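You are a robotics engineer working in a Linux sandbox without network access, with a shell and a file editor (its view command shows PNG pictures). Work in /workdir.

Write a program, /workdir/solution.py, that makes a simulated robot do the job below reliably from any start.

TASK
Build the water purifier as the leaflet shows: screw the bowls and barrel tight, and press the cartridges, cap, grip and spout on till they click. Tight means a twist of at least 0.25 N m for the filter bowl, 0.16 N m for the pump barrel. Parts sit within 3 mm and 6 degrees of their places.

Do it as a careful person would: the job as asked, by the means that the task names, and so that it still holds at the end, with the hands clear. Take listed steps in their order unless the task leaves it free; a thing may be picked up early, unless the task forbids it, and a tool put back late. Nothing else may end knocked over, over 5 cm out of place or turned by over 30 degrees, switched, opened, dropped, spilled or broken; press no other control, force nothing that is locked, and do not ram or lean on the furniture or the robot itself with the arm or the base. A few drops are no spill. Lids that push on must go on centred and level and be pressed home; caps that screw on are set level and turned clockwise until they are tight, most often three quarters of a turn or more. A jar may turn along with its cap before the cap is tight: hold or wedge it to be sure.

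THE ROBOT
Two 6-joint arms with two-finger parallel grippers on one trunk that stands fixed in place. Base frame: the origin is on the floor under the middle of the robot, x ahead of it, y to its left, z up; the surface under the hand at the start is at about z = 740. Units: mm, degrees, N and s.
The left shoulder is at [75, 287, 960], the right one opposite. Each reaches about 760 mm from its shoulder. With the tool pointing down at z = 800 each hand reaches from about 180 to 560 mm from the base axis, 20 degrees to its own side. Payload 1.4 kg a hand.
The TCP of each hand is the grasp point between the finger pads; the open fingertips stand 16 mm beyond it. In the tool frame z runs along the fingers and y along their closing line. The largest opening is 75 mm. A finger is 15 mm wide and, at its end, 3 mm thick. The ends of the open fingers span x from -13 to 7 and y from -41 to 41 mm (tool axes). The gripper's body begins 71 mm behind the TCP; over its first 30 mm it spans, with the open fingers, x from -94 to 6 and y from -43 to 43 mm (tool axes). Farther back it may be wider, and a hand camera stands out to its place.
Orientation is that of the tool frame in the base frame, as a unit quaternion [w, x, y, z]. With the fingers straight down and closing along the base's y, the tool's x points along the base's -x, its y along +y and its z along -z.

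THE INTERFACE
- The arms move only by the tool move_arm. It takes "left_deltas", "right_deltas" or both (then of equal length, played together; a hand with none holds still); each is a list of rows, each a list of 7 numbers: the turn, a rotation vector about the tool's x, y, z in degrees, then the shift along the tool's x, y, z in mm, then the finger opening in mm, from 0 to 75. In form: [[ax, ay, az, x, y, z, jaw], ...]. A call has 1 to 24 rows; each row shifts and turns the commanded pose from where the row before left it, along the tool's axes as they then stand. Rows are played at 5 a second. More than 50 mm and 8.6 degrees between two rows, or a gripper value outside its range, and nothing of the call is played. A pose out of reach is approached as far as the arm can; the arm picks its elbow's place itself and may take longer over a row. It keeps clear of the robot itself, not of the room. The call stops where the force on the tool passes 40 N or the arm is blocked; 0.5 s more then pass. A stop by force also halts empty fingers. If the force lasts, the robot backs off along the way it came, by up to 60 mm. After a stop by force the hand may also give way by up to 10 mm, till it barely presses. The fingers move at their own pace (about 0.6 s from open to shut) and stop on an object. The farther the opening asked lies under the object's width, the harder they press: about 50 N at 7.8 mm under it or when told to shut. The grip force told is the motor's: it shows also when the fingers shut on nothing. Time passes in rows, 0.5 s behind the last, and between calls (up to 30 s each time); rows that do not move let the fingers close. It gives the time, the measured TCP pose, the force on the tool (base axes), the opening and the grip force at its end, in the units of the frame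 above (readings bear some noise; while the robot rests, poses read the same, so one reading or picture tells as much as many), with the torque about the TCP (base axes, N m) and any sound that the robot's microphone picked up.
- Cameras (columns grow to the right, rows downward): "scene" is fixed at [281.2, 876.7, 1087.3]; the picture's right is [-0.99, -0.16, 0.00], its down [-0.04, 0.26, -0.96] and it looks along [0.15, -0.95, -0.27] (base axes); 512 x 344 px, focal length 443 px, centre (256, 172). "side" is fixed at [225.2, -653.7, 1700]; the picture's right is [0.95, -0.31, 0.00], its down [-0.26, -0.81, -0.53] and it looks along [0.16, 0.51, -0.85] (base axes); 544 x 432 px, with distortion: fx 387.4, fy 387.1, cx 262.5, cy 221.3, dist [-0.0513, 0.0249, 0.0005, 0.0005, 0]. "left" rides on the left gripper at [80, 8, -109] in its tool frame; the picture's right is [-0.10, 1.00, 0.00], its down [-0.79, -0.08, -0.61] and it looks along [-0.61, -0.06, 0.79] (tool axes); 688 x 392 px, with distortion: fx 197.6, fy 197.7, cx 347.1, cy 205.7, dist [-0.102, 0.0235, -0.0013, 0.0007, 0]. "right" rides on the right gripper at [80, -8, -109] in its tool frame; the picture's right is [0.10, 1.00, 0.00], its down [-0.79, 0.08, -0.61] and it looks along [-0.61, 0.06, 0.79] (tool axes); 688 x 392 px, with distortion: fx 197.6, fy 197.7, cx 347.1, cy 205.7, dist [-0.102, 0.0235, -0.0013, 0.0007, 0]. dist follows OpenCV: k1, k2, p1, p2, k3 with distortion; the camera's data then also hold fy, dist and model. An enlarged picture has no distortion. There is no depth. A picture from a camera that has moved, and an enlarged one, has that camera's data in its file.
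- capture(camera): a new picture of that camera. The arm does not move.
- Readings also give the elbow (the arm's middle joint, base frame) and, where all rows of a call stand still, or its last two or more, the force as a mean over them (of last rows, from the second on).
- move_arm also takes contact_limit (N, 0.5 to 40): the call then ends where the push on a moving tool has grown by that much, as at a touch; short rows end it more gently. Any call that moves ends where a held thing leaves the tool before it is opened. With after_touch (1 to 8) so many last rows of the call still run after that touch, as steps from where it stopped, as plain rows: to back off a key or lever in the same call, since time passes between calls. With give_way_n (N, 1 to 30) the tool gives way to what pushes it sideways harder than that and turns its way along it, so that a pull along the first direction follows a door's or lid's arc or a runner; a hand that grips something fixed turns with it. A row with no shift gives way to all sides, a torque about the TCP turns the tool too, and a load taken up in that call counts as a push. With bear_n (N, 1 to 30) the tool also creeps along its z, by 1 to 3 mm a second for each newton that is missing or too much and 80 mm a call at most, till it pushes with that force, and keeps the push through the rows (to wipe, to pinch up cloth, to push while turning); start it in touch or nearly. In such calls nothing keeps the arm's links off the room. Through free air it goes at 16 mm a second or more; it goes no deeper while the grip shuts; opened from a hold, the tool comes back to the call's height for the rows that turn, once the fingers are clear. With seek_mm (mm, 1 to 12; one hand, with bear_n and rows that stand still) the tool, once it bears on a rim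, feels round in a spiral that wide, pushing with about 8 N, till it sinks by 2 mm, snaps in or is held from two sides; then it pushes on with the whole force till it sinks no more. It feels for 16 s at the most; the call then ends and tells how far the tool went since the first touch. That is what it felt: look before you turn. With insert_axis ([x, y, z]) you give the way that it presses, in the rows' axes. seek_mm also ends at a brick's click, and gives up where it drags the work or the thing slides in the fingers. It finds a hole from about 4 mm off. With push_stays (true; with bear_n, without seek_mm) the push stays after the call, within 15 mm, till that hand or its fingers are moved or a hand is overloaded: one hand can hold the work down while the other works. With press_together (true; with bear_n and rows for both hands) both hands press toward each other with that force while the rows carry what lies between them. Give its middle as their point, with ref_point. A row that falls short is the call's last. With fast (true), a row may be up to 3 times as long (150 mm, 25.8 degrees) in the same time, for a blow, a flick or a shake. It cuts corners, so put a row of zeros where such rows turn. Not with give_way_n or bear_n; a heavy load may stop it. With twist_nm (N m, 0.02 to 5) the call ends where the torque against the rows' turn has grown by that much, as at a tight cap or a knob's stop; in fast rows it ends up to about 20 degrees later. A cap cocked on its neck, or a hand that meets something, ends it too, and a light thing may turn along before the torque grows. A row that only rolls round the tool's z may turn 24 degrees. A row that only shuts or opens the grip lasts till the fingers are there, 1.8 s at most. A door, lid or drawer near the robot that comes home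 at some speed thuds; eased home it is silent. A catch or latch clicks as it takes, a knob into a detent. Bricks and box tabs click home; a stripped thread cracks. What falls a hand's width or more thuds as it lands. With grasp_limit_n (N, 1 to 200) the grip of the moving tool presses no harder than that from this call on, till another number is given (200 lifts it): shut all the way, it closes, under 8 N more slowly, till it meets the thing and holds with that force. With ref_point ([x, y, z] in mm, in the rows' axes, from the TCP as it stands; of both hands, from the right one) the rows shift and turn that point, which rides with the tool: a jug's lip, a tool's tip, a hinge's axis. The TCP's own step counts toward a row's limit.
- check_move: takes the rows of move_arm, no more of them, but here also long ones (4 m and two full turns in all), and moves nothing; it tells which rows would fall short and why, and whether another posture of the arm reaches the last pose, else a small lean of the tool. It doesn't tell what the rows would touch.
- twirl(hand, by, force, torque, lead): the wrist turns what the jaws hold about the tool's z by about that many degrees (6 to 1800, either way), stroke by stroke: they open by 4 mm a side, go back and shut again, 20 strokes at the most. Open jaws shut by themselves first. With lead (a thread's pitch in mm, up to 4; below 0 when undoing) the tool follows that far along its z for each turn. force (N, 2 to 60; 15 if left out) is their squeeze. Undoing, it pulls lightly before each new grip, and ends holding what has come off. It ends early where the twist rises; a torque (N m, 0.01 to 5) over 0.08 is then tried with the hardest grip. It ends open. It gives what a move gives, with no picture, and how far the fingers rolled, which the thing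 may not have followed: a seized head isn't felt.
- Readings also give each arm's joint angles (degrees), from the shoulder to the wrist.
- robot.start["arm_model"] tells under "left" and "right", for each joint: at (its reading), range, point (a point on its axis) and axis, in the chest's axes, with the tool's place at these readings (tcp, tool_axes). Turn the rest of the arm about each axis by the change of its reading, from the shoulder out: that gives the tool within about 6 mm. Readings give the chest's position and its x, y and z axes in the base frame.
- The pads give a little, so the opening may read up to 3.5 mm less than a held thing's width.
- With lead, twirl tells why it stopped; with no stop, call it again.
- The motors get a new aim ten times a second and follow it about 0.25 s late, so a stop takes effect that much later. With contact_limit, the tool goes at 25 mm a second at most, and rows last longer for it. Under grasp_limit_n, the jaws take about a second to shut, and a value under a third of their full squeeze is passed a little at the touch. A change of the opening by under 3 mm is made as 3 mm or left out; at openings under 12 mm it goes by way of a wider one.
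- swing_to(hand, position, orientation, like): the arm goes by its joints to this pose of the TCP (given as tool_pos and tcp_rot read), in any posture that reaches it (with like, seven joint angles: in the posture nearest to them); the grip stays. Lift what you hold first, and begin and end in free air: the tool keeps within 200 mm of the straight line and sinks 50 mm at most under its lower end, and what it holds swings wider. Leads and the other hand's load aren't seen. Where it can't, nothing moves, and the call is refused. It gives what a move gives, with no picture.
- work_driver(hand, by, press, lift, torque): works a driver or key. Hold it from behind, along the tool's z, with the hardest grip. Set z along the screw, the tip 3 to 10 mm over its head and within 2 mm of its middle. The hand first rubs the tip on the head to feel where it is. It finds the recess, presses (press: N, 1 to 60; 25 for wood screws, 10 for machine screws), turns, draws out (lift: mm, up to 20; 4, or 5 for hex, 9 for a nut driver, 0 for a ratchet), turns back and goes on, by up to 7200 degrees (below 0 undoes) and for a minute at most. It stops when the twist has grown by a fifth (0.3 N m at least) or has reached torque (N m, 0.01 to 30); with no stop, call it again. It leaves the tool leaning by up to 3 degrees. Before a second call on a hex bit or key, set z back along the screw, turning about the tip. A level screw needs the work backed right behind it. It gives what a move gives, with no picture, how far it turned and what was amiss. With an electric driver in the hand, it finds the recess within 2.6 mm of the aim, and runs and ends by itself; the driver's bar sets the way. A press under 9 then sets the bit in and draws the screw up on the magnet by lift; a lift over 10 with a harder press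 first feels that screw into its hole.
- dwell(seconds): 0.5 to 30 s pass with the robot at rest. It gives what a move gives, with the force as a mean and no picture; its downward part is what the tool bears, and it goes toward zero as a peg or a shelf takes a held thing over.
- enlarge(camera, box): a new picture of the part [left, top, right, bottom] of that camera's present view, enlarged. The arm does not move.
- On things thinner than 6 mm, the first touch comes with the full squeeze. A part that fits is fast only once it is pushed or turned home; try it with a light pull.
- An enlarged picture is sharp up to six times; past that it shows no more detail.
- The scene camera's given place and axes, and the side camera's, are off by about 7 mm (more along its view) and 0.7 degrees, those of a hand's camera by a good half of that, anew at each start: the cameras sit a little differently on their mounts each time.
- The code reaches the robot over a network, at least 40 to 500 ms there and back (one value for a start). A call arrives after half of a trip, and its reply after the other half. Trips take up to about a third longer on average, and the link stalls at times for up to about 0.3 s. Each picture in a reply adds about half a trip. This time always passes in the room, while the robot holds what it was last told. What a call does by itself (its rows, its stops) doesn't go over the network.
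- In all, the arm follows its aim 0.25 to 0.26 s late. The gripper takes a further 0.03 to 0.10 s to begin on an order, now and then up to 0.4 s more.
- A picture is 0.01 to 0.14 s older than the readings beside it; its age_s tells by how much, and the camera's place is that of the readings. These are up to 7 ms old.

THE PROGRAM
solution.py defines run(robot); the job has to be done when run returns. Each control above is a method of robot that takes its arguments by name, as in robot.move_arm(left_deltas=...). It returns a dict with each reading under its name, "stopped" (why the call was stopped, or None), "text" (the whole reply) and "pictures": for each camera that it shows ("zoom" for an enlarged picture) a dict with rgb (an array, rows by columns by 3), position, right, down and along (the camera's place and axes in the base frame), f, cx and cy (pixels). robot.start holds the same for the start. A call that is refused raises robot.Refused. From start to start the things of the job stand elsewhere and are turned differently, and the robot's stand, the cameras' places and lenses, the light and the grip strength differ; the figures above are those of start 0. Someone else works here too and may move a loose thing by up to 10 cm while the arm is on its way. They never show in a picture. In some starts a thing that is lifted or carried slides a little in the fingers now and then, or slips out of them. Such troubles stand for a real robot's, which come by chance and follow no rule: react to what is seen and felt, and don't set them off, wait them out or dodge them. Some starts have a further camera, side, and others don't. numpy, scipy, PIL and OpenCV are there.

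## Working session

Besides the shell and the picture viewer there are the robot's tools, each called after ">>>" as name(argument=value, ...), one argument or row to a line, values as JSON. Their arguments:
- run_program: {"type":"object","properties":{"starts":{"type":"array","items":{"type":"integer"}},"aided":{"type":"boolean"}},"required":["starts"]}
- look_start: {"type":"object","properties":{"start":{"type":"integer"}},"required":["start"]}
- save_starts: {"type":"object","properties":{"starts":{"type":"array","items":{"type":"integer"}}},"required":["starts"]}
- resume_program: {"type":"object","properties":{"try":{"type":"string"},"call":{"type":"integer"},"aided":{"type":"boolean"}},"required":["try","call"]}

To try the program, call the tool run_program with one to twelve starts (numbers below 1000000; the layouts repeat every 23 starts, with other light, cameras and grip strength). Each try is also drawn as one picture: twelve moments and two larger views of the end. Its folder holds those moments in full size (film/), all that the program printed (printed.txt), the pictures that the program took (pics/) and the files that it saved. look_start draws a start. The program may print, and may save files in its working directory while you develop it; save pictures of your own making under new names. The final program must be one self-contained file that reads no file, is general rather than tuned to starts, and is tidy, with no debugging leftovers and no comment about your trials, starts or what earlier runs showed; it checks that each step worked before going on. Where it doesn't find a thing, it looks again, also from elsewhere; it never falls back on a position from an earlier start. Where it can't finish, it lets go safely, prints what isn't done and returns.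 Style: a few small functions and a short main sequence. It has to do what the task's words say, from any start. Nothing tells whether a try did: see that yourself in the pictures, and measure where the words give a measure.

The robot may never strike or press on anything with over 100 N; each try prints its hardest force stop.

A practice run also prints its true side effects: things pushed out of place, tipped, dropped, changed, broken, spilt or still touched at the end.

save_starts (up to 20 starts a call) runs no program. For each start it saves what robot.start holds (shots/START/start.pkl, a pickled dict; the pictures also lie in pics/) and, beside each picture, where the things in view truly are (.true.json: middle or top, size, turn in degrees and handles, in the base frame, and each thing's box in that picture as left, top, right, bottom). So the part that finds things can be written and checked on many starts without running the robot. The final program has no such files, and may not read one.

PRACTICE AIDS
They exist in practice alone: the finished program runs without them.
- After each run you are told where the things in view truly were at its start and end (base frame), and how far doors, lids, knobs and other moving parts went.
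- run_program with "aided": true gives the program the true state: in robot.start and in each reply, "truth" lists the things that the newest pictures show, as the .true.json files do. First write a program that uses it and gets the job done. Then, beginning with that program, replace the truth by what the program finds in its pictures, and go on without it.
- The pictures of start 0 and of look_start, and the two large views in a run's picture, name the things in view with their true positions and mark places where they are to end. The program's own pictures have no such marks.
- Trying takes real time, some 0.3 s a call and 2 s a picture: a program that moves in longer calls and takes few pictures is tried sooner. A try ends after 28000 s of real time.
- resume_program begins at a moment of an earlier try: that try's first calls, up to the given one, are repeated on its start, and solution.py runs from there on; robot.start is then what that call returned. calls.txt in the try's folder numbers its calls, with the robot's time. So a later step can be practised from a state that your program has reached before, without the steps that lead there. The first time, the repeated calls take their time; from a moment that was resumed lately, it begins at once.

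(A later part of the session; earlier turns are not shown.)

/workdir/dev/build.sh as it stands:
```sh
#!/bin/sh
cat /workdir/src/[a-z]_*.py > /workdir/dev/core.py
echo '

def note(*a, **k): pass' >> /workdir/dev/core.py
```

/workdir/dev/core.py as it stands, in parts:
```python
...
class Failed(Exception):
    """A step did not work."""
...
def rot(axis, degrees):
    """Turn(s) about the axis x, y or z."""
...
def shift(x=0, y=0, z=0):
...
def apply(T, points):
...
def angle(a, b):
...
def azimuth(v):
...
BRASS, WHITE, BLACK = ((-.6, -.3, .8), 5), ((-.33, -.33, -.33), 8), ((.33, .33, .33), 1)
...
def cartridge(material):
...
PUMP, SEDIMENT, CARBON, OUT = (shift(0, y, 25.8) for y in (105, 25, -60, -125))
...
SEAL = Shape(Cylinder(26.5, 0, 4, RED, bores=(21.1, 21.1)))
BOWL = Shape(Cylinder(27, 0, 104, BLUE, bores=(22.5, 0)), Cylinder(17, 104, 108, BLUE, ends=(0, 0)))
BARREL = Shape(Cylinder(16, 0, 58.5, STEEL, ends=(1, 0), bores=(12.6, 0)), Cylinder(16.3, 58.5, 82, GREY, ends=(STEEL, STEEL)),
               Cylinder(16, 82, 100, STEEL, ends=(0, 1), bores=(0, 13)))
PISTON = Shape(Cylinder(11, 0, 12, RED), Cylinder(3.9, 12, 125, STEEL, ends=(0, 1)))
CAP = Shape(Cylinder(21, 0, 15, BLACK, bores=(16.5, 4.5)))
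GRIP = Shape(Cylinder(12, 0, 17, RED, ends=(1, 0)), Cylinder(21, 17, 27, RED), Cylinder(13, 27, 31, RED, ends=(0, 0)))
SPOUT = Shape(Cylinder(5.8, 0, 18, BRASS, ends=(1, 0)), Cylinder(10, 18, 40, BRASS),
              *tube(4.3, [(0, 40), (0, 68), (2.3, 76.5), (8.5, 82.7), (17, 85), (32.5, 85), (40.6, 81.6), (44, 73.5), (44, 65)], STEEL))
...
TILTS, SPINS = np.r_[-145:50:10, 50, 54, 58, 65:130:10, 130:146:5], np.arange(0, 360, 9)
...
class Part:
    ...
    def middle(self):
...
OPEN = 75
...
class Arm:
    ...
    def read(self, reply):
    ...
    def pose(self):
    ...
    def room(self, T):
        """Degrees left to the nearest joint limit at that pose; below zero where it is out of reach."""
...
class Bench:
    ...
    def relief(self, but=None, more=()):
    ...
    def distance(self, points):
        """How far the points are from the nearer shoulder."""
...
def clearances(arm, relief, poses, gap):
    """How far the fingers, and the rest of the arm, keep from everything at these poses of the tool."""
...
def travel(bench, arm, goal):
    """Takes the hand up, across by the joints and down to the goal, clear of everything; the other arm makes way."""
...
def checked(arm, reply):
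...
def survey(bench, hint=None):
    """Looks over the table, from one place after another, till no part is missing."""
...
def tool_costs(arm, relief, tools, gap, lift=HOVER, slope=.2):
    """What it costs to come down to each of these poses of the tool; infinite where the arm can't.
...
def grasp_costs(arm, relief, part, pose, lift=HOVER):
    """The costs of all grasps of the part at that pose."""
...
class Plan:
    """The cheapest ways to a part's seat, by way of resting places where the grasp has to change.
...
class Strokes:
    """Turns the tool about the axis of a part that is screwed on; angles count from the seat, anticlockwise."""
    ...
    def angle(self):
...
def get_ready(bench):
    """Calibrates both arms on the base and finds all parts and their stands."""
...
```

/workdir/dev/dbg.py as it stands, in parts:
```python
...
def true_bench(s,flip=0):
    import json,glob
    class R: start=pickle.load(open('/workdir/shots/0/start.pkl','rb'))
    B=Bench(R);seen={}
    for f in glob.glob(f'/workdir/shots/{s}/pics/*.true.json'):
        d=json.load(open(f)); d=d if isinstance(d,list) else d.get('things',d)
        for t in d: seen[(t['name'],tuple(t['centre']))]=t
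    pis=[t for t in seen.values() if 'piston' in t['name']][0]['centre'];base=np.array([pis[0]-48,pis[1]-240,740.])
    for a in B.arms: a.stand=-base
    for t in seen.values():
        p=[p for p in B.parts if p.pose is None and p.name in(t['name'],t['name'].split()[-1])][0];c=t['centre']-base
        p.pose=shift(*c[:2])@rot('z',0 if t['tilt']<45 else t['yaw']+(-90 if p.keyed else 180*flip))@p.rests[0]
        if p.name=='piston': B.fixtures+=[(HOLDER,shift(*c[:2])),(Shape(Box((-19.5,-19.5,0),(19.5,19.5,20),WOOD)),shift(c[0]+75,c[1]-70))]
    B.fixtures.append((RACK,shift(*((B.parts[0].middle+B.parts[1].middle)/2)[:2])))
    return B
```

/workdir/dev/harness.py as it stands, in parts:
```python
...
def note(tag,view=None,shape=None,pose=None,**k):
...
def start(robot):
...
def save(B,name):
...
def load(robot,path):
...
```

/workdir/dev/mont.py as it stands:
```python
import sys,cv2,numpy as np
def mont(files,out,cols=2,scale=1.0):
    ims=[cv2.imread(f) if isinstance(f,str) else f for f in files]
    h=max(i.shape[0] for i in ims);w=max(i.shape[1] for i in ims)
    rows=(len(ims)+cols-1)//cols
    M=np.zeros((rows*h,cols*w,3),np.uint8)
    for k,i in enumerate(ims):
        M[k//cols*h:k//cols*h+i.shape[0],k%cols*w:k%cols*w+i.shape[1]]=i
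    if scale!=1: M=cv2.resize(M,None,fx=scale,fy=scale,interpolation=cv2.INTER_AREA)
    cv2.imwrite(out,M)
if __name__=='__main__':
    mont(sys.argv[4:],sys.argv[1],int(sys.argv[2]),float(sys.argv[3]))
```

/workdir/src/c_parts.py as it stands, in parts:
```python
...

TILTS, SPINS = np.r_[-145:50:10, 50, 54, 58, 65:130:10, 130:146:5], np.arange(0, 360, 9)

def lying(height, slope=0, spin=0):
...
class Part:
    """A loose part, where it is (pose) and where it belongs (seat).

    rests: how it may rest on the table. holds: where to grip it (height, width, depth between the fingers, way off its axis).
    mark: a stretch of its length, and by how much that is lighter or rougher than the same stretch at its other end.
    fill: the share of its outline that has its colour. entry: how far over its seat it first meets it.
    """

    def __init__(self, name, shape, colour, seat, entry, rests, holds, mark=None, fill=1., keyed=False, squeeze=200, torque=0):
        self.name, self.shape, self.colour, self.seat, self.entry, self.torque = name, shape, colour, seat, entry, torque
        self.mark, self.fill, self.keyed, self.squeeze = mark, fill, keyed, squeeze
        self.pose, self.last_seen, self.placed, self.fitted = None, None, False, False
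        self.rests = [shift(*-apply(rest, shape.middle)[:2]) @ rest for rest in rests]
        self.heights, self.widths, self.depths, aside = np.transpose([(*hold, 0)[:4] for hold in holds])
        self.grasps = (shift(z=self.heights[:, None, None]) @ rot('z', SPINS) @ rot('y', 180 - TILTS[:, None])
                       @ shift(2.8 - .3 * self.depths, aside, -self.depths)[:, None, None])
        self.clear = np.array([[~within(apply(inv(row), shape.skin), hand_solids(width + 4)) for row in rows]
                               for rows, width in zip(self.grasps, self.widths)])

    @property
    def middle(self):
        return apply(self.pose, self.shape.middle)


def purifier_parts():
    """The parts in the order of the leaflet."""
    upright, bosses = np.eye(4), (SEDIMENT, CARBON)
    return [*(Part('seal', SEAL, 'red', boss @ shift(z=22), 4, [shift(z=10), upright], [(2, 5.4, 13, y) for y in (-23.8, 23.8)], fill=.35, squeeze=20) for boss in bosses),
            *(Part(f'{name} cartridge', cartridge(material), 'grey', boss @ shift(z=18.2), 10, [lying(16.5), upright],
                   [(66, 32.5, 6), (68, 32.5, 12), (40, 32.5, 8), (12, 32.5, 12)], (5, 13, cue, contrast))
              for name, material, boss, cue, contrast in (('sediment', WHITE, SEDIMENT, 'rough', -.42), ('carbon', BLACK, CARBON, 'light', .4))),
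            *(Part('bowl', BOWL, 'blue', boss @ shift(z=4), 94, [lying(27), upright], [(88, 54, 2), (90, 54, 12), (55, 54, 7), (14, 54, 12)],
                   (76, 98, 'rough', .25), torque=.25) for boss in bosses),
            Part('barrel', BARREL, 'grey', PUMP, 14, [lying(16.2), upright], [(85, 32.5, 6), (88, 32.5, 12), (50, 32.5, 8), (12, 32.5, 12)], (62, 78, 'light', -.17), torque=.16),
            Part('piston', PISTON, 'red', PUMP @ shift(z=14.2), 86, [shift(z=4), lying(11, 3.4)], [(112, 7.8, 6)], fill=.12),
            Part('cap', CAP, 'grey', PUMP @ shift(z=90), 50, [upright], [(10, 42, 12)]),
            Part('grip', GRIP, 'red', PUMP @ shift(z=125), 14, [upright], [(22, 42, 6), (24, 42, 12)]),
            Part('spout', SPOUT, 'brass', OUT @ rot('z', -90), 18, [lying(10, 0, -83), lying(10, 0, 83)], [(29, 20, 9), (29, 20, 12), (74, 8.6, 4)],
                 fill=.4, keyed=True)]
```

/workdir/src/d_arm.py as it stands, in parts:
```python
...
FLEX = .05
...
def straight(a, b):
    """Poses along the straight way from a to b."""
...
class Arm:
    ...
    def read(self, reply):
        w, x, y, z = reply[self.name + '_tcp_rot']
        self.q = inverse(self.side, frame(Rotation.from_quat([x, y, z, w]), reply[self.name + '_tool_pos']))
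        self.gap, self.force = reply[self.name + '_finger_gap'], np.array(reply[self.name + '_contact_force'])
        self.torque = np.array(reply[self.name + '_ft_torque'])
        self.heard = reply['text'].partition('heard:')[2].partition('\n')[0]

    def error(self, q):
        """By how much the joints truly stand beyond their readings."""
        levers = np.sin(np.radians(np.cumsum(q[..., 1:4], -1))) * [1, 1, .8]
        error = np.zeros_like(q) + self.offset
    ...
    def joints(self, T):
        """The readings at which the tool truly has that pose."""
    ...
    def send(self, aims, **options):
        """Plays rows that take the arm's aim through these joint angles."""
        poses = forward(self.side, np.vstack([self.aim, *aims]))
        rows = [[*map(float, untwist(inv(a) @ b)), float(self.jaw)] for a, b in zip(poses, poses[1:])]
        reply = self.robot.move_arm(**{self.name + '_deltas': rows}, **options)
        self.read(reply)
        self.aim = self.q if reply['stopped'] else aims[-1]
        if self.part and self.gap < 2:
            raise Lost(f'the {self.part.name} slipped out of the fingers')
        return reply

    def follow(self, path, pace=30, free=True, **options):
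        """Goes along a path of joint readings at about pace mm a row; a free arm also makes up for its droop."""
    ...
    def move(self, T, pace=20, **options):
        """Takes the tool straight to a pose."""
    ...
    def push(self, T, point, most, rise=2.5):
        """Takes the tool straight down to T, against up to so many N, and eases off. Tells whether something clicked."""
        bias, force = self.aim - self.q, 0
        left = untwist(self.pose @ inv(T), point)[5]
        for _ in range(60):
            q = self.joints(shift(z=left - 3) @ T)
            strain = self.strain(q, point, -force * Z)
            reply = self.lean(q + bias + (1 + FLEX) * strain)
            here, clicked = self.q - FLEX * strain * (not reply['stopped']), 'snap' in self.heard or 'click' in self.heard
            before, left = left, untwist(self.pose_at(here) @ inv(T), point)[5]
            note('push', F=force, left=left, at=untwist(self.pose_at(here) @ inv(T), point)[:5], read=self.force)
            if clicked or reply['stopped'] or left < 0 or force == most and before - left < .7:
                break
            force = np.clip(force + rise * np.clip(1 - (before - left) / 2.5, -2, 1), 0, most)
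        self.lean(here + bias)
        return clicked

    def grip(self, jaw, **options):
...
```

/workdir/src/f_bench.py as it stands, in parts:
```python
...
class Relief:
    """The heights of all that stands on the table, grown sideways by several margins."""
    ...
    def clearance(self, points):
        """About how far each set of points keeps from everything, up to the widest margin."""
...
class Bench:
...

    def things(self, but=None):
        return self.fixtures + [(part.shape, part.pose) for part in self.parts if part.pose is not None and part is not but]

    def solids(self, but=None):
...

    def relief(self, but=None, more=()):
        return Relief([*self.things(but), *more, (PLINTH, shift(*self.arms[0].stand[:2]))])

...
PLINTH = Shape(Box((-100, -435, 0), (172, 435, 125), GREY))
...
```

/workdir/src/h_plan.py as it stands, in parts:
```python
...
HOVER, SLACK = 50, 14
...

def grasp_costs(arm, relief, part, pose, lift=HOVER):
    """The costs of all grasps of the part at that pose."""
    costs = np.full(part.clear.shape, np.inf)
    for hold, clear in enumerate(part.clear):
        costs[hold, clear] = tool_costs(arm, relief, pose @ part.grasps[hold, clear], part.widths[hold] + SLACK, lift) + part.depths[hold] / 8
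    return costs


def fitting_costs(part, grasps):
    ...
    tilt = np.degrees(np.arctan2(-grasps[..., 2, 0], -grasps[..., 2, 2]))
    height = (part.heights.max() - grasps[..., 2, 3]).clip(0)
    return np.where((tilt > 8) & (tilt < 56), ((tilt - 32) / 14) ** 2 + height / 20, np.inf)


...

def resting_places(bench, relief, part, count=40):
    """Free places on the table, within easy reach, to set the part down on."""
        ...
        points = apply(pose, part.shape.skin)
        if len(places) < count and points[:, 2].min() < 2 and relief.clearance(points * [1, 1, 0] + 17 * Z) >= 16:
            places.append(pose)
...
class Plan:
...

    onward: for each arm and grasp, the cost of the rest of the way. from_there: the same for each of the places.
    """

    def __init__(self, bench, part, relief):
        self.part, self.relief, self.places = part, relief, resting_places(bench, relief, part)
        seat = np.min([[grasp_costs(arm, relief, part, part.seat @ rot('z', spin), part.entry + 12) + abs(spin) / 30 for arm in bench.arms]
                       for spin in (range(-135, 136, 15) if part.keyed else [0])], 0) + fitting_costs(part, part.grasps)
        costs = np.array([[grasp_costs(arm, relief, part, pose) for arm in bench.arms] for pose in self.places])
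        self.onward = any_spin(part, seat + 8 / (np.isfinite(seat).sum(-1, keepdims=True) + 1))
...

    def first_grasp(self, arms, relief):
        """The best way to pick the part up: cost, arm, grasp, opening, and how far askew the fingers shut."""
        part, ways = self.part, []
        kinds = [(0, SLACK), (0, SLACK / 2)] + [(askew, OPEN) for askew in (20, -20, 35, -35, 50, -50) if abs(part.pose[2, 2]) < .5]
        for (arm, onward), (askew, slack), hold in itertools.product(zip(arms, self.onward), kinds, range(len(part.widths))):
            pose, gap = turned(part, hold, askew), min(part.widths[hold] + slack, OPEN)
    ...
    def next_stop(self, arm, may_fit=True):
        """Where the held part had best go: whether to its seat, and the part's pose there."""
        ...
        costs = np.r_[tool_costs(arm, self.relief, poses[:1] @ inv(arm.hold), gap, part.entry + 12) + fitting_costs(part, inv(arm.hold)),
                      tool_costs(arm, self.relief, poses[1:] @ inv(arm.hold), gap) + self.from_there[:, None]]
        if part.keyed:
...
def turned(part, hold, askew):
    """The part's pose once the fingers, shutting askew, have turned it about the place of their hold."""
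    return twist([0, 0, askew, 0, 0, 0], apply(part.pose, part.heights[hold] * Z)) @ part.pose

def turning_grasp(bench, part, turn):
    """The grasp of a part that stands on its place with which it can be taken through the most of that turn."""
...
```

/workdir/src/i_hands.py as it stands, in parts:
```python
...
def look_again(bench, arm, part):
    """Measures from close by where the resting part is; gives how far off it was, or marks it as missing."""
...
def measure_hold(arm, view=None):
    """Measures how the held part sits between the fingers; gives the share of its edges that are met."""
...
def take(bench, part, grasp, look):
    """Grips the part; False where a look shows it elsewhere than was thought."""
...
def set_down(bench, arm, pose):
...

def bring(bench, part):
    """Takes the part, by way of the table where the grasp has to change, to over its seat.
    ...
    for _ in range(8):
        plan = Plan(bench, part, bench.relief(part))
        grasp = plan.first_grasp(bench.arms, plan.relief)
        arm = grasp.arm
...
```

View /workdir/start0/pics/000_side.png

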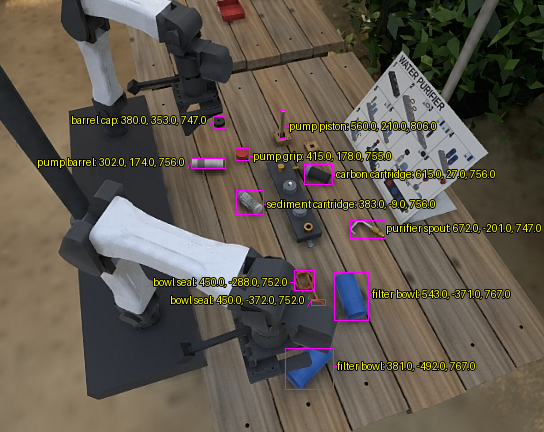

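```bash
cd /workdir; cat > dev/t1.py <<'EOF'
from harness import *
core.note=lambda *a,**k:None
B=load(None,'014_start0/ready')
B.fixtures.append((BOWL,B.parts[5].seat))
part=B.parts[10];relief=B.relief(part)
print(part.pose.round(2))
tilt=np.degrees(np.arctan2(-part.grasps[..., 2, 0], -part.grasps[..., 2, 2]))
for spin in range(-180,181,30):
    c=np.array([grasp_costs(arm, relief, part, part.seat @ rot('z', spin), part.entry + 12) for arm in B.arms])
    f=np.isfinite(c)
    print(spin,[ (int(f[a].sum()), sorted(set(tilt[f[a]].round().astype(int)))) for a in (0,1)])
plan=Plan(B,part,relief)
print(plan.from_there.round(1))
for arm in B.arms:
    for h in range(3):
        c=tool_costs(arm,relief,part.pose@part.grasps[h],34,slope=.85);c[~part.clear[h]]=np.inf
        print(arm.name,h,np.isfinite(c).sum(),[(TILTS[i],SPINS[j]) for i,j in zip(*np.where(np.isfinite(c)))][:40])
EOF
cd dev; sh build.sh; python3 t1.py 2>&1 | sed 's/np.int64//g' | cut -c1-900
```

```text
[[  -0.87   -0.11   -0.49  201.66]
 [  -0.48   -0.06    0.87 -200.53]
 [  -0.12    0.99    0.      9.56]
 [   0.      0.      0.      1.  ]]
-180 [(4, [(65)]), (193, [(-75), (-65), (-55), (-45), (-35), (-25), (-15), (-5), (5), (15), (25), (35), (45), (50), (54), (58), (65), (75)])]
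-150 [(0, []), (127, [(-65), (-55), (-45), (-35), (-25), (-15), (-5), (5), (15), (25), (35), (45), (50), (54), (58), (65)])]
-120 [(0, []), (71, [(-55), (-45), (-35), (-25), (-15), (-5), (5), (15), (25), (50), (54), (58), (65)])]
-90 [(4, [(54), (58), (65), (75)]), (57, [(-55), (-45), (-35), (-25), (-15), (-5), (5), (15), (25), (35), (45), (50), (54), (58), (65), (75)])]
-60 [(0, []), (33, [(-55), (-45), (-35), (-25), (-15), (5), (15), (25), (35), (45), (50), (54), (58), (65), (75)])]
-30 [(0, []), (12, [(-55), (15), (25), (35), (45), (50), (54), (58), (65), (75)])]
0 [(4, [(65)]), (33, [(-65), (-55), (-45), (-35), (-25), (-15), (-5), (5), (15), (25), (35), (45), (50), (54), (58), (65), (75)])]
30 [(7, [(58), (65)]), (28, [(-5), (5), (15), (25), (35), (54), (58), (65)])]
60 [(6, [(58), (65)]), (53, [(-55), (-45), (-35), (-25), (5), (15), (25), (50), (54), (58), (65)])]
90 [(15, [(50), (54), (58), (65), (75)]), (114, [(-55), (-45), (-35), (-25), (-15), (5), (15), (25), (35), (45), (50), (54), (58), (65), (75)])]
120 [(7, [(58), (65)]), (143, [(-55), (-45), (-35), (-25), (-15), (-5), (5), (15), (25), (35), (45), (50), (54), (58), (65), (75)])]
150 [(6, [(58), (65)]), (179, [(-75), (-65), (-55), (-45), (-35), (-25), (-15), (-5), (5), (25), (35), (45), (50), (54), (58), (65), (75)])]
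180 [(4, [(65)]), (193, [(-75), (-65), (-55), (-45), (-35), (-25), (-15), (-5), (5), (15), (25), (35), (45), (50), (54), (58), (65), (75)])]
[inf inf inf inf inf inf inf inf inf inf inf inf inf inf inf inf inf inf inf inf inf inf inf inf inf inf inf inf inf inf inf inf inf inf inf inf inf inf inf inf]
left 0 0 []
left 1 0 []
left 2 0 []
right 0 0 []
right 1 0 []
right 2 0 []
```

```bash
cd /workdir; sed -i 's/(tilt > 8) \& (tilt < 56), /(tilt > 8) \& (tilt < (76 if part.keyed else 56)), /' src/h_plan.py; cat > dev/t1.py <<'EOF'
from harness import *
core.note=lambda *a,**k:None
def tl(T): return round(np.degrees(np.arctan2(-T[2, 0], -T[2, 2])))
for s in range(15):
    B=true_bench(s);t=time.time()
    for p in B.parts[:10]: p.pose,p.fitted=p.seat,True
    part=B.parts[10];out=[]
    c=part.middle-B.arms[0].stand
    for k in range(4):
        plan=Plan(B,part,B.relief(part));g=plan.first_grasp(B.arms,plan.relief)
        out.append((g.arm.name[0],round(g.cost,1),g.hold,g.askew,tl(g.tool)))
        if np.isinf(g.cost): break
        g.arm.hold,g.arm.gap=inv(g.tool),20
        seat,pose=plan.next_stop(g.arm)
        if seat:
            spin=azimuth((inv(part.seat)@pose)[:3,0]);out.append(('seat',round(spin)));part.pose=pose
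            g=turning_grasp(B,part,-spin);out.append((g.arm.name[0],round(g.cost,1),g.hold,tl(g.tool)))
            g.arm.hold=inv(g.tool);part.pose=None
            try: st=Strokes(B,g.arm,pose,0);out.append((st.first,st.last))
            except Exception as e: out.append(str(e)[:20])
            break
        part.pose=pose
    print(s,c[:2].round(),-B.arms[0].stand[:2],np.isfinite(plan.from_there).sum(),out,round(time.time()-t))
EOF
cd dev; sh build.sh; python3 t1.py 2>&1 | sed 's/np.int64//g;s/np.float64//g' | cut -c1-900
```

```text
0 [ 672. -201.] [512. -30.] 40 [('r', (21.5), 1, 0, 65), ('seat', 35), ('r', (7.9), (2), 15), ((6), (-24))] 1
1 [426.  53.] [512.  70.] 40 [('r', (27.7), 1, 0, -115), ('r', (18.2), 1, 0, 58), ('seat', 20), ('r', (6.3), (2), 25), ((6), (-39))] 2
2 [592. 306.] [562. -30.] 40 [('l', (27.7), 1, 0, 85), ('r', (18.1), 1, 0, 58), ('seat', 35), ('r', (16.7), (1), 65), ((54), (3))] 2
3 [369. 370.] [512. 170.] 40 [('l', (18.5), 1, 0, 58), ('seat', 20), ('l', (7.3), (2), 25), ((15), (-27))] 1
4 [317. 209.] [512.  70.] 40 [('l', (23.1), 1, -20, 58), ('seat', 20), ('r', (6.3), (2), 25), ((6), (-39))] 1
5 [673. 195.] [512. -80.] 40 [('l', (35.2), 1, 35, -45), ('r', (18.9), 1, 0, 65), ('seat', 25), ('r', (6.3), (2), 25), ((3), (-42))] 2
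6 [582. -28.] [512.  70.] 40 [('r', (27.9), 1, 0, -45), ('r', (18.2), 1, 0, 58), ('seat', 20), ('r', (6.3), (2), 25), ((6), (-39))] 2
7 [379.  79.] [512. -30.] 40 [('r', (27.3), 1, 0, -95), ('r', (18.2), 1, 0, 58), ('seat', 35), ('r', (7.9), (2), 15), ((6), (-24))] 2
8 [490. 414.] [512. -30.] 40 [('l', (19.3), 1, 0, 65), ('seat', 10), ('r', (5.4), (2), 35), ((6), (-45))] 1
9 [431.  31.] [512. -30.] 40 [('l', (27.9), 1, 0, -105), ('l', (19.3), 1, 0, 65), ('seat', 10), ('r', (5.4), (2), 35), ((6), (-45))] 2
10 [258.  62.] [ 512. -130.] 40 [('r', (26.8), 1, 0, -105), ('r', (18.2), 1, 0, 58), ('seat', 35), ('r', (7.9), (2), 15), ((6), (-36))] 2
11 [362.  42.] [ 512. -130.] 40 [('r', (25.2), 1, 35, 65), ('seat', 25), ('r', (7.3), (2), 25), ((9), (-21))] 1
12 [ 671. -184.] [ 512. -130.] 40 [('r', (28.4), 1, 0, 125), ('r', (18.9), 1, 0, 65), ('seat', 25), ('r', (7.3), (2), 25), ((9), (-21))] 2
13 [344. -91.] [ 512. -130.] 40 [('r', (27.0), 1, 0, -75), ('r', (18.2), 1, 0, 58), ('seat', 35), ('r', (7.9), (2), 15), ((6), (-36))] 2
14 [697.  31.] [512. -30.] 40 [('l', (inf), 0, 0, -115)] 1
```

```bash
cd /workdir/dev; sed -i 's/180\*flip))@p.rests\[0\]/180*flip))@p.rests[int(p.keyed)]/' dbg.py;  python3 t1.py 2>&1 | sed 's/np.int64//g;s/np.float64//g' | cut -c1-900; ls ../tmp ../pics | head -60
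```

```text
0 [ 672. -201.] [512. -30.] 40 [('l', (inf), 0, 0, -115)] 1
1 [426.  53.] [512.  70.] 40 [('r', (29.3), 1, 0, 125), ('r', (19.8), 1, 0, 58), ('seat', -85), ('r', (5.8), (2), 35), ((3), (3))] 2
2 [592. 306.] [562. -30.] 40 [('l', (29.2), 1, 0, 85), ('r', (20.4), 1, 0, 58), ('seat', -95), ('r', (7.2), (2), 45), ((3), (3))] 2
3 [369. 370.] [512. 170.] 40 [('l', (23.1), 1, 0, 65), ('seat', -135), ('l', (30.5), (2), 25), ((3), (-42))] 1
4 [317. 209.] [512.  70.] 40 [('l', (29.8), 1, 0, -65), ('r', (20.6), 1, 0, 65), ('seat', -75), ('r', (5.8), (2), 35), ((3), (3))] 2
5 [673. 195.] [512. -80.] 40 [('l', (inf), 0, 0, -115)] 1
6 [582. -28.] [512.  70.] 40 [('l', (inf), 0, 0, -115)] 1
7 [379.  79.] [512. -30.] 40 [('r', (26.6), 1, 0, 65), ('seat', -115), ('r', (10.0), (2), 25), ((3), (3))] 1
8 [490. 414.] [512. -30.] 40 [('l', (30.0), 1, 0, 85), ('r', (21.4), 1, 0, 58), ('seat', -90), ('r', (6.4), (2), 35), ((3), (3))] 2
9 [431.  31.] [512. -30.] 40 [('l', (32.3), 1, 0, 140), ('r', (21.4), 1, 0, 58), ('seat', -90), ('r', (6.4), (2), 35), ((3), (3))] 2
10 [258.  62.] [ 512. -130.] 40 [('r', (29.0), 1, 0, -95), ('r', (20.4), 1, 0, 58), ('seat', -105), ('r', (7.3), (2), 25), ((3), (3))] 2
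11 [362.  42.] [ 512. -130.] 40 [('r', (28.9), 1, 35, 65), ('seat', -110), ('r', (8.5), (2), 25), ((3), (3))] 1
12 [ 671. -184.] [ 512. -130.] 40 [('r', (34.8), 1, 0, 130), ('r', (22.4), 1, 0, 65), ('seat', -100), ('r', (7.0), (2), 25), ((3), (3))] 2
13 [344. -91.] [ 512. -130.] 40 [('r', (28.9), 1, 0, -85), ('r', (20.4), 1, 0, 58), ('seat', -105), ('r', (7.3), (2), 25), ((3), (3))] 2
14 [697.  31.] [512. -30.] 40 [('l', (inf), 0, 0, -115)] 1
../pics:

../tmp:
dd.pkl
dd2.pkl
id.pkl
m1.png
m2.png
o.txt
res.pkl
res2.pkl
scene0.png
scene1.png
side0.png
side1.png
sp.py
t1.py
t2.py
t3.py
t4.py
t5.py
t6.py
t7.py
t8.py
t9.py
```

```bash
cd /workdir; python3 - <<'EOF'
import re
def sub(f,a,b):
    s=open(f).read(); assert a in s,(f,a); open(f,'w').write(s.replace(a,b))
sub('src/c_parts.py',"""        self.heights, self.widths, self.depths, aside = np.transpose([(*hold, 0)[:4] for hold in holds])
        self.grasps = (shift(z=self.heights[:, None, None]) @ rot('z', SPINS) @ rot('y', 180 - TILTS[:, None])
""","""        self.spots = np.array([hold[0] if np.ndim(hold[0]) else shift(z=hold[0]) for hold in holds])
        self.widths, self.depths, aside = np.transpose([(*hold, 0)[1:4] for hold in holds])
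        self.grasps = (self.spots[:, None, None] @ rot('z', SPINS) @ rot('y', 180 - TILTS[:, None])
""")
sub('src/c_parts.py',"[(29, 20, 9), (29, 20, 12), (74, 8.6, 4)],\n                 fill","\n                 [(29, 20, 9), (29, 20, 12), (74, 8.6, 4), (55, 8.6, 10), (shift(24, 0, 85) @ rot('y', 90), 8.6, 11)], fill")
sub('src/c_parts.py',"where to grip it (height, width,","where to grip it (height or place, width,")
sub('src/h_plan.py',"part.heights.max()","part.spots[:, 2, 3].max()")
sub('src/h_plan.py',"apply(part.pose, part.heights[hold] * Z)","(part.pose @ part.spots[hold])[:3, 3]")
sub('src/h_plan.py',"    return np.where((tilt > 8) & (tilt < (76 if part.keyed else 56)), ","    able = (tilt > 8) & ((tilt < 70) & (norm(grasps[..., :2, 3], axis=-1) < 16) if part.keyed else tilt < 56)\n    return np.where(able, ")
EOF
cd dev; sh build.sh; cat > t1.py <<'EOF'
from harness import *
core.note=lambda *a,**k:None
def tl(T): return round(np.degrees(np.arctan2(-T[2, 0], -T[2, 2])))
for s in range(15):
    B=true_bench(s);t=time.time()
    part=B.parts[10];out=[]
    c=part.middle-B.arms[0].stand
    later=B.relief(part,[(p.shape,p.seat) for p in B.parts[:10]])
    plan=Plan(B,part,later)
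    for relief in (B.relief(part),later):
        g=plan.first_grasp(B.arms,relief)
        out.append((g.arm.name[0],round(g.cost,1),g.hold,g.askew,tl(g.tool)))
    print(s,c[:2].round(),round(azimuth(part.pose[:3,2])),-B.arms[0].stand[:2],np.isfinite(plan.from_there).sum(),out,round(time.time()-t))
EOF
python3 t1.py 2>&1 | sed 's/np.int64//g;s/np.float64//g' | cut -c1-900
```

```text
0 [ 672. -201.] 120 [512. -30.] 40 [('r', (34.5), 4, 0, -110), ('r', (34.5), 4, 0, -110)] 2
1 [426.  53.] -12 [512.  70.] 40 [('r', (29.3), 1, 0, 95), ('r', (30.3), 1, 0, 125)] 2
2 [592. 306.] -110 [562. -30.] 40 [('l', (37.1), 1, 35, 130), ('l', (37.1), 1, 35, 130)] 2
3 [369. 370.] 19 [512. 170.] 40 [('l', (29.2), 3, 0, 85), ('l', (29.2), 3, 0, 85)] 2
4 [317. 209.] 123 [512.  70.] 40 [('r', (31.4), 1, 0, -105), ('r', (31.4), 1, 0, -105)] 2
5 [673. 195.] 83 [512. -80.] 40 [('l', (39.3), 4, 0, -110), ('l', (39.3), 4, 0, -110)] 2
6 [582. -28.] -107 [512.  70.] 40 [('r', (32.7), 4, 0, -163), ('r', (33.8), 4, 0, -163)] 2
7 [379.  79.] -48 [512. -30.] 40 [('r', (29.0), 1, 0, -95), ('r', (29.0), 1, 0, -95)] 2
8 [490. 414.] -93 [512. -30.] 40 [('l', (31.6), 3, 0, 85), ('l', (31.6), 3, 0, 85)] 2
9 [431.  31.] 43 [512. -30.] 40 [('l', (30.4), 1, 0, 95), ('l', (32.9), 1, 0, 140)] 2
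10 [258.  62.] 131 [ 512. -130.] 40 [('r', (33.5), 1, 0, 105), ('r', (33.5), 1, 0, 105)] 2
11 [362.  42.] 87 [ 512. -130.] 40 [('r', (29.8), 1, 0, 95), ('r', (29.8), 1, 0, 95)] 2
12 [ 671. -184.] 56 [ 512. -130.] 19 [('l', (inf), 0, 0, -115), ('l', (inf), 0, 0, -115)] 2
13 [344. -91.] -148 [ 512. -130.] 40 [('r', (29.4), 1, 0, -95), ('r', (29.4), 1, 0, -85)] 2
14 [697.  31.] -178 [512. -30.] 40 [('l', (inf), 0, 0, -115), ('l', (inf), 0, 0, -115)] 2
```

```bash
cd /workdir; cat > dev/ed.py <<'EOF'
def sub(f,a,b):
    f='/workdir/src/'+f if not f.startswith('/') else f
    s=open(f).read(); assert s.count(a)==1,(f,a,s.count(a)); open(f,'w').write(s.replace(a,b))
EOF
cd dev; python3 - <<'EOF'
from ed import sub
sub('f_bench.py','''    def things(self, but=None):
        return self.fixtures + [(part.shape, part.pose) for part in self.parts if part.pose is not None and part is not but]
''','''    def things(self, but=None, seated=()):
        """The shapes and poses of all but one part, with some of the parts thought to be on their seats."""
        return self.fixtures + [(part.shape, part.seat if part in seated else part.pose) for part in self.parts
                                if part.pose is not None and part is not but]
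''')
sub('f_bench.py','''    def relief(self, but=None, more=()):
        return Relief([*self.things(but), *more, (PLINTH''','''    def relief(self, but=None, seated=()):
        return Relief([*self.things(but, seated), (PLINTH''')
sub('h_plan.py','def resting_places(bench, relief, part, count=40):','def resting_places(bench, reliefs, part, count=40):')
sub('h_plan.py','and relief.clearance(points * [1, 1, 0] + 17 * Z) >= 16:','and all(relief.clearance(points * [1, 1, 0] + 17 * Z) >= 16 for relief in reliefs):')
sub('h_plan.py','''    def __init__(self, bench, part, relief):
        self.part, self.relief, self.places = part, relief, resting_places(bench, relief, part)
''','''    def __init__(self, bench, part):
        self.arms, self.part, self.relief = bench.arms, part, bench.relief(part)
        self.later = relief = bench.relief(part, seated=bench.parts[:bench.parts.index(part)])
        self.places = resting_places(bench, [self.relief, relief], part)
''')
sub('h_plan.py','''    onward: for each arm''','''    relief: what stands on the table now. later: the same once the part's turn has come.
    onward: for each arm''')
sub('h_plan.py','def first_grasp(self, arms, relief):','def first_grasp(self, relief):')
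sub('h_plan.py','zip(arms, self.onward)','zip(self.arms, self.onward)')
sub('h_plan.py',"[(askew, OPEN) for askew in (20, -20, 35, -35, 50, -50) if abs(part.pose[2, 2]) < .5]","[(askew, slack) for askew in (12, -12, 22, -22, 35, -35, 50, -50)\n                                                for slack in (SLACK + abs(askew) / 2, OPEN) if abs(part.pose[2, 2]) < .5]")
sub('i_hands.py','''        plan = Plan(bench, part, bench.relief(part))
        grasp = plan.first_grasp(bench.arms, plan.relief)''','''        plan = Plan(bench, part)
        grasp = plan.first_grasp(plan.relief)''')
sub('c_parts.py','np.r_[-145:50:10, 50, 54, 58, 65:130:10, 130:146:5]','np.r_[-145:50:10, -140, -40, 50, 54, 58, 65:130:10, 130:146:5]')
EOF
sh build.sh; cat > t1.py <<'EOF'
from harness import *
core.note=lambda *a,**k:None
def tl(T): return round(np.degrees(np.arctan2(-T[2, 0], -T[2, 2])))
for s in range(15):
  for flip in (0,):
    B=true_bench(s,flip);t=time.time();out=[]
    for i,part in enumerate(B.parts):
        plan=Plan(B,part);gs=[plan.first_grasp(r) for r in (plan.relief,plan.later)]
        out.append('%s%.0f/%.0f%s'%(gs[0].arm.name[0],gs[0].cost,gs[1].cost,'a%d'%gs[0].askew if gs[0].askew else ''))
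    print(s,' '.join(out),gs[0].hold,round(time.time()-t),flush=True)
EOF
python3 t1.py 2>&1 | sed 's/np.int64//g;s/np.float64//g' | cut -c1-900
```

```text
0 r12/12 r12/12 r14/14 l20/20 r13/13 r10/10 l13/13 l7/7 l10/10 l7/7 r35/35 4 36
1 r13/13 r12/12 l20/20 r14/14 l15/15 r17/18 l21/21 l7/7 l10/10 l7/7 r29/30 1 33
2 r13/13 r12/12 r15/15 r18/18 r17/18 r15/15 l14/14 l8/8 l10/10 linf/inf l30/30 1 34
3 l12/12 l13/13 l15/16 r21/21 l9/9 r11/11 l14/16 l7/7 l10/10 l8/7 l29/24 1 36
4 r13/13 r12/12 r20/20 r20/20 r11/11 r14/14 l22/27 l7/7 l10/12 l7/7 l30/30 4 30
5 r12/12 r12/12 r21/21 r14/14 r11/11 r11/10 l19/21 l8/8 l10/10 l8/8 l42/42 4 27
6 r13/13 r12/12 r20/20 r27/27a35 l16/16 r15/15 l22/26 l7/7 l10/10 l7/9 r33/34 4 29
7 r12/12 r12/12 r14/14 r20/20 l16/17 r17/17 l19/19 l7/7 l10/10 l7/7 r29/27a12 1 34
8 r12/12 r12/12 linf/inf r20/20 r12/12 l14/15 l13/13 l7/7 l10/10 l8/7 l38/38 1 35
9 r12/12 r12/12 r23/23 r21/21 r16/16 r12/11 r13/13 l7/7 l10/10 l7/7 r29/32 1 36
10 r12/12 r12/12 r16/16 r23/23 r20/20 r11/11 r21/21 l8/8 r10/10 l8/8 r30/30 1 33
11 r12/12 r12/12 r31/31 r13/13 r12/12 r11/11 r14/16 l8/8 r10/10 r8/8 r28/28a22 1 34
12 r12/12 r12/12 r18/18 r22/19a-35 r16/16 r12/12 r14/13 l8/8 r10/10 r8/8 linf/inf 0 36
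13 r12/12 r12/12 r16/16 r20/19 r17/16 r11/11 l14/14 l8/8 r10/12 r13/13 r32/32 1 33
14 r12/12 r12/12 r14/14 r20/20 r12/12 r11/11 l21/21 l7/7 l10/10 l7/7 linf/inf 0 35
```

```bash
cd /workdir/dev; cat > t1.py <<'EOF'
from harness import *
core.note=lambda *a,**k:None
def tl(T): return round(np.degrees(np.arctan2(-T[2, 0], -T[2, 2])))
for s,i in ((2,9),(8,2),(12,10),(14,10)):
    B=true_bench(s);part=B.parts[i];plan=Plan(B,part)
    print(s,part.name,(part.middle-B.arms[0].stand).round(),'base frame',part.middle.round(),'az',round(azimuth(part.pose[:3,2])),[ (round(norm((part.middle-a.shoulder)[:2])),round(azimuth(part.middle-a.shoulder))) for a in B.arms],'places',np.isfinite(plan.from_there).sum(),'onward',np.isfinite(plan.onward).sum())
    print('  near',[(p.name,(p.middle-part.middle)[:2].round()) for p in B.parts if p is not part and norm(p.middle-part.middle)<150])
    for arm in B.arms:
        for h in range(len(part.widths)):
            T=part.pose@part.grasps[h][part.clear[h]]
            ok=(T[:,2,2]<-.1)&(abs(T[:,2,1])<.85)&(arm.room(T)>0)
            if ok.any():
                f,r=clearances(arm,plan.relief,T[ok],part.widths[h]+7);good=(f>-2)&(r>3)
                print('  ',arm.name,h,ok.sum(),'good',good.sum(),'best',np.minimum(f+2,r-3).max().round(1),'room',arm.room(T[ok][good]).round(1)[:8],arm.room(shift(z=50)@T[ok][good]).round(1)[:8],'onward',np.isfinite(plan.onward[int(arm.side<0),h][part.clear[h]][ok][good]).sum())
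for s in range(15):
    B=true_bench(s);print(s,sorted([(int(B.distance(p.middle)),p.name[:4]) for p in B.parts])[-3:])
EOF
python3 t1.py 2>&1 | sed 's/np.int64//g;s/np.float64//g' | cut -c1-400
```

```text
2 grip [722.  67. 756.] base frame [160.  97.  16.] az 0 [(702, -19), (757, 29)] places 40 onward 1920
  near []
   left 0 23 good 0 best -4.4 room [] [] onward 0
   left 1 25 good 0 best -11.3 room [] [] onward 0
8 sediment cartridge [ 777. -368.  756.] base frame [ 265. -338.   17.] az -107 [(980, -43), (720, -5)] places 40 onward 9920
  near []
   right 0 9 good 0 best -5.6 room [] [] onward 0
   right 1 10 good 0 best -2.2 room [] [] onward 0
   right 2 8 good 0 best -4.5 room [] [] onward 0
   right 3 8 good 0 best -2.2 room [] [] onward 0
12 spout [ 671. -184.  748.] base frame [159. -54.   8.] az 56 [(779, -38), (622, 11)] places 19 onward 562
  near []
   right 0 44 good 4 best 1.5 room [10.5 19.5 26.1  7.8] [ 6.8 17.3 25.   5.4] onward 0
   right 1 44 good 8 best 4.1 room [22.5 29.3 11.3 34.7 20.2 39.1 26.9  8.5] [19.7 27.4  7.4 33.5 17.9 38.5 25.6  5.9] onward 0
   right 3 19 good 3 best 0.6 room [ 7.5  9.1 18.7] [ 3.5  5.2 16.5] onward 0
   right 4 14 good 0 best -1.5 room [] [] onward 0
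14 spout [697.  31. 748.] base frame [185.  61.   8.] az -178 [(691, -23), (718, 27)] places 40 onward 971
  near [('bowl', array([ -29., -126.]))]
   left 0 32 good 0 best -13.1 room [] [] onward 0
   left 1 33 good 0 best -10.7 room [] [] onward 0
   left 2 6 good 0 best -17.8 room [] [] onward 0
   left 3 35 good 0 best -1.4 room [] [] onward 0
   left 4 40 good 0 best -0.5 room [] [] onward 0
   right 1 1 good 0 best -57.1 room [] [] onward 0
   right 3 4 good 0 best -29.2 room [] [] onward 0
   right 4 36 good 0 best -2.9 room [] [] onward 0
0 [(508, 'pist'), (618, 'carb'), (619, 'spou')]
1 [(514, 'carb'), (590, 'bowl'), (639, 'bowl')]
2 [(557, 'pist'), (623, 'bowl'), (701, 'grip')]
3 [(600, 'barr'), (602, 'grip'), (646, 'sedi')]
4 [(593, 'bowl'), (607, 'bowl'), (657, 'barr')]
5 [(591, 'bowl'), (613, 'barr'), (621, 'spou')]
6 [(604, 'bowl'), (665, 'barr'), (689, 'carb')]
7 [(612, 'barr'), (614, 'bowl'), (620, 'bowl')]
8 [(596, 'grip'), (618, 'bowl'), (720, 'sedi')]
9 [(561, 'bowl'), (577, 'carb'), (583, 'bowl')]
10 [(608, 'barr'), (642, 'carb'), (681, 'bowl')]
11 [(559, 'bowl'), (617, 'barr'), (681, 'sedi')]
12 [(590, 'sedi'), (621, 'spou'), (709, 'carb')]
13 [(551, 'bowl'), (610, 'bowl'), (698, 'grip')]
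14 [(570, 'sedi'), (641, 'bowl'), (691, 'spou')]
```

```bash
cd /workdir/dev; python3 - <<'EOF'
from ed import sub
# parts
s=open('/workdir/src/c_parts.py').read()
s=s[:s.index('def purifier_parts')]+'''def purifier_parts():
    """The parts in the order of the leaflet."""
    upright, bosses = np.eye(4), (SEDIMENT, CARBON)
    return [
        *(Part('seal', SEAL, 'red', boss @ shift(z=22), [(4, .7)], [shift(z=10), upright], [(2, 5.4, 13, y) for y in (-23.8, 23.8)],
               fill=.35, squeeze=20) for boss in bosses),
        *(Part(f'{name} cartridge', cartridge(material), 'grey', boss @ shift(z=18.2), [(10, .8)], [lying(16.5), upright],
               [(66, 32.5, 6), (68, 32.5, 12), (40, 32.5, 8), (12, 32.5, 12)], (5, 13, cue, contrast))
          for name, material, boss, cue, contrast in (('sediment', WHITE, SEDIMENT, 'rough', -.42), ('carbon', BLACK, CARBON, 'light', .4))),
        *(Part('bowl', BOWL, 'blue', boss @ shift(z=4), [(94, 2.5), (14, 1.2)], [lying(27), upright],
               [(88, 54, 2), (90, 54, 12), (55, 54, 7), (14, 54, 12)], (76, 98, 'rough', .25), torque=.25) for boss in bosses),
        Part('barrel', BARREL, 'grey', PUMP, [(14, 1.2)], [lying(16.2), upright],
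             [(85, 32.5, 6), (88, 32.5, 12), (50, 32.5, 8), (12, 32.5, 12)], (62, 78, 'light', -.17), torque=.16),
        Part('piston', PISTON, 'red', PUMP @ shift(z=14.2), [(86, 1)], [shift(z=4), lying(11, 3.4)], [(112, 7.8, 6)], fill=.12),
        Part('cap', CAP, 'grey', PUMP @ shift(z=90), [(39, .5), (10, .8)], [upright], [(10, 42, 12)]),
        Part('grip', GRIP, 'red', PUMP @ shift(z=125), [(14, .5)], [upright], [(22, 42, 6), (24, 42, 12)]),
        Part('spout', SPOUT, 'brass', OUT @ rot('z', -90), [(18, .6)], [lying(10, 0, -83), lying(10, 0, 83)],
             [(29, 20, 9), (29, 20, 12), (74, 8.6, 4), (55, 8.6, 10), (shift(24, 0, 85) @ rot('y', 90), 8.6, 11)], fill=.4, keyed=True)]


'''
open('/workdir/src/c_parts.py','w').write(s)
sub('c_parts.py',"entry: how far over its seat it first meets it.","\n    mouths: the heights over its seat at which it has to pass an edge, and how well it has to be lined up there.")
sub('c_parts.py',"seat, entry, rests,","seat, mouths, rests,")
sub('c_parts.py',"self.entry, self.torque = name, shape, colour, seat, entry, torque","self.mouths, self.torque = name, shape, colour, seat, mouths, torque")
sub('c_parts.py',"self.keyed, self.squeeze = mark, fill, keyed, squeeze","self.keyed, self.squeeze, self.entry = mark, fill, keyed, squeeze, mouths[0][0]")
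sub('c_parts.py',"self.placed, self.fitted = None, None, False, False","self.placed, self.fast, self.fitted = None, None, False, False, False")
# arm
sub('d_arm.py',"""        self.heard = reply['text'].partition('heard:')[2].partition('\\n')[0]
""","")
sub('d_arm.py',"""        if self.part and self.gap < 2:""","""        heard = reply['text'].partition('heard:')[2].partition('\\n')[0]
        if self.part and self.part.placed and ('snap' in heard or 'click' in heard):
            self.part.fast = True
        if self.part and self.gap < 2:""")
sub('d_arm.py',"""and eases off. Tells whether something clicked.""","""and eases off; a click ends it, too.""")
sub('d_arm.py',"""            here, clicked = self.q - FLEX * strain * (not reply['stopped']), 'snap' in self.heard or 'click' in self.heard
""","""            here = self.q - FLEX * strain * (not reply['stopped'])
""")
sub('d_arm.py',"if clicked or reply['stopped']","if self.part and self.part.fast or reply['stopped']")
sub('d_arm.py',"        return clicked\n","")
# plan
sub('h_plan.py',"def grasp_costs(arm, relief, part, pose, lift=HOVER):","def grasp_costs(arm, relief, part, pose, lift=HOVER, slope=.2):")
sub('h_plan.py',"part.widths[hold] + SLACK, lift) +","part.widths[hold] + SLACK, lift, slope) +")
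sub('h_plan.py',"grasp_costs(arm, relief, part, pose) for","grasp_costs(arm, relief, part, pose, slope=.6 if part.keyed else .2) for")
sub('h_plan.py',"poses[1:] @ inv(arm.hold), gap) +","poses[1:] @ inv(arm.hold), gap, slope=.85) +")
# hands
s=open('/workdir/src/i_hands.py').read()
s=s[:s.index('def bring')]+'''def rake(bench, part):
    """Draws a part that lies too far off for a grasp toward the robot, with the shut fingers laid over it."""
    relief, ways = bench.relief(part), []
    for arm, aside, tilt, roll in itertools.product(bench.arms, range(-30, 31, 10), range(30, 66, 5), (-100, -80, 0, 80, 100)):
        lane = shift(*part.middle[:2]) @ rot('z', azimuth(part.middle - arm.shoulder) + aside)
        points = apply(inv(lane) @ part.pose, part.shape.skin)
        points = points[abs(points[:, 1]) < 9]
        x, _, z = points[(points @ (rot('y', -tilt)[:3, 0])).argmax()]
        for short in (0, 8, 16, 28):
            tools = lane @ shift(x + 16 - short - np.array([0, 25, 50]), 0, max(z - 14, 5)) @ rot('y', 180 - tilt) @ rot('z', roll) @ shift(-2, 0, -16)
            ways.append((tool_costs(arm, relief, tools, 0, slope=1).max() + short / 3 + tilt / 20 + abs(aside) / 20, arm, tools))
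    cost, arm, tools = min(ways, key=lambda way: way[0])
    note('rake', cost=cost, arm=arm.name, q=arm.joints(tools[0]), tip=apply(tools[0], 16 * Z) - part.middle, tilt=angle(-Z, tools[0][:3, 2]))
    if np.isinf(cost):
        raise Failed(f'the {part.name} is out of reach')
    arm.jaw, before = 0, part.middle
    travel(bench, arm, shift(z=HOVER) @ tools[0])
    if look_again(bench, arm, part) < 10:
        arm.move(shift(z=HOVER - 15) @ tools[0], 8)
        arm.follow([arm.joints(straight(a, b)) for a, b in itertools.pairwise([arm.pose, tools[0], tools[-1], shift(z=HOVER) @ tools[-1]])], 5)
        part.pose = None
        survey(bench, before)
        note('raked', by=part.middle - before)


def pick_up(bench, plan):
    """Lifts the plan's part and gives the arm that holds it; or None where it first had to be raked or found again."""
    grasp = plan.first_grasp(plan.relief)
    if np.isinf(grasp.cost):
        rake(bench, plan.part)
    elif take(bench, plan.part, grasp, look_again):
        checked(grasp.arm, grasp.arm.move(shift(z=HOVER) @ grasp.arm.pose, 12))
        measure_hold(grasp.arm)
        return grasp.arm


def fetch(bench, part):
    """Lays a part in a handier place if it would be out of reach when its turn comes."""
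    for _ in range(6):
        plan = Plan(bench, part)
        if np.isfinite(plan.first_grasp(plan.later).cost):
            return
        if arm := pick_up(bench, plan):
            set_down(bench, arm, plan.next_stop(arm, may_fit=False)[1])


def bring(bench, part):
    """Takes the part, by way of the table where the grasp has to change, to over its seat.

    Gives the arm and the seat, turned to suit that arm.
    """
    for _ in range(10):
        plan = Plan(bench, part)
        if arm := pick_up(bench, plan):
            to_seat, pose = plan.next_stop(arm)
            if to_seat:
                travel(bench, arm, shift(z=part.entry + 18) @ pose @ inv(arm.hold))
                return arm, pose
            set_down(bench, arm, pose)
    raise Failed(f'the {part.name} could not be got hold of')


'''
open('/workdir/src/i_hands.py','w').write(s)
EOF
python3 --version; sh build.sh; cat > ../solution.py <<'EOF'
import sys; sys.path.insert(0,'/workdir/dev')
from harness import *
@guarded
def run(robot):
    B=start(robot);get_ready(B);save(B,'ready')
    for p in B.parts:
        if B.distance(p.middle)>675:
            note('far',part=p.name,d=B.distance(p.middle))
            core.rake(B,p);note('now',d=B.distance(p.middle))
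            fetch(B,p)
EOF
cat > t1.py <<'EOF'
from harness import *
core.note=lambda t,*a,**k:print(t,k)
class E(Exception): pass
def tr(*a): raise E
core.travel=tr
for s,i in ((2,9),(8,2),(12,3),(14,10),(13,9),(10,4),(10,5),(6,3)):
    B=true_bench(s);part=B.parts[i];t=time.time()
    try: core.rake(B,part)
    except E: print(s,time.time()-t)
EOF
python3 t1.py | sed 's/np.int64//g;s/np.float64//g;s/array//g'
```

```text
Python 3.13.15
rake {'cost': (14.529354337907161), 'arm': 'left', 'q': ([-19.02,  82.51,  37.1 ,  12.09, -14.91, -92.91]), 'tip': ([21.2 ,  2.2 , -2.23]), 'tilt': (50.00000000009616)}
2 1.1400752067565918
rake {'cost': (9.571208552058991), 'arm': 'right', 'q': ([-5.19, 84.69, 40.04, -3.12, 17.42, 90.44]), 'tip': ([ 19.8 , -11.59,   1.18]), 'tilt': (60.00000000006619)}
8 0.9151456356048584
rake {'cost': (12.129631754391605), 'arm': 'right', 'q': ([ -0.09,  87.34,  35.69,  -2.95,   3.84, -77.78]), 'tip': ([29.02, -0.32, -2.31]), 'tilt': (60.00000000006618)}
12 0.9462738037109375
rake {'cost': (7.606229640961169), 'arm': 'left', 'q': ([-20.49,  76.78,  43.97,  19.5 ,  -4.87, -85.83]), 'tip': ([-8.37,  3.94, -2.44]), 'tilt': (40.000000000136595)}
14 1.4225919246673584
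rake {'cost': (8.978682430796983), 'arm': 'right', 'q': ([19.77, 85.34, 35.64,  4.25,  6.11, 84.3 ]), 'tip': ([36.44,  5.93, -2.22]), 'tilt': (55.00000000008025)}
13 1.3254015445709229
rake {'cost': (7.575470495064671), 'arm': 'right', 'q': ([16.26, 76.28, 49.02, -0.21, -3.72, 77.39]), 'tip': ([31.91, 10.02,  9.67]), 'tilt': (55.00000000008025)}
10 1.304342269897461
rake {'cost': (5.991767075527937), 'arm': 'right', 'q': ([-27.01,  10.85, 150.07,  -7.06, -15.25,  51.82]), 'tip': ([66.7 ,  3.54, 12.25]), 'tilt': (30.000000000198483)}
10 1.2026236057281494
rake {'cost': (8.147493788315813), 'arm': 'right', 'q': ([ 22.37,  79.83,  46.16,  -0.76,  -6.11, -84.3 ]), 'tip': ([28.92, 18.85,  1.16]), 'tilt': (55.00000000008025)}
6 1.1104962825775146
```

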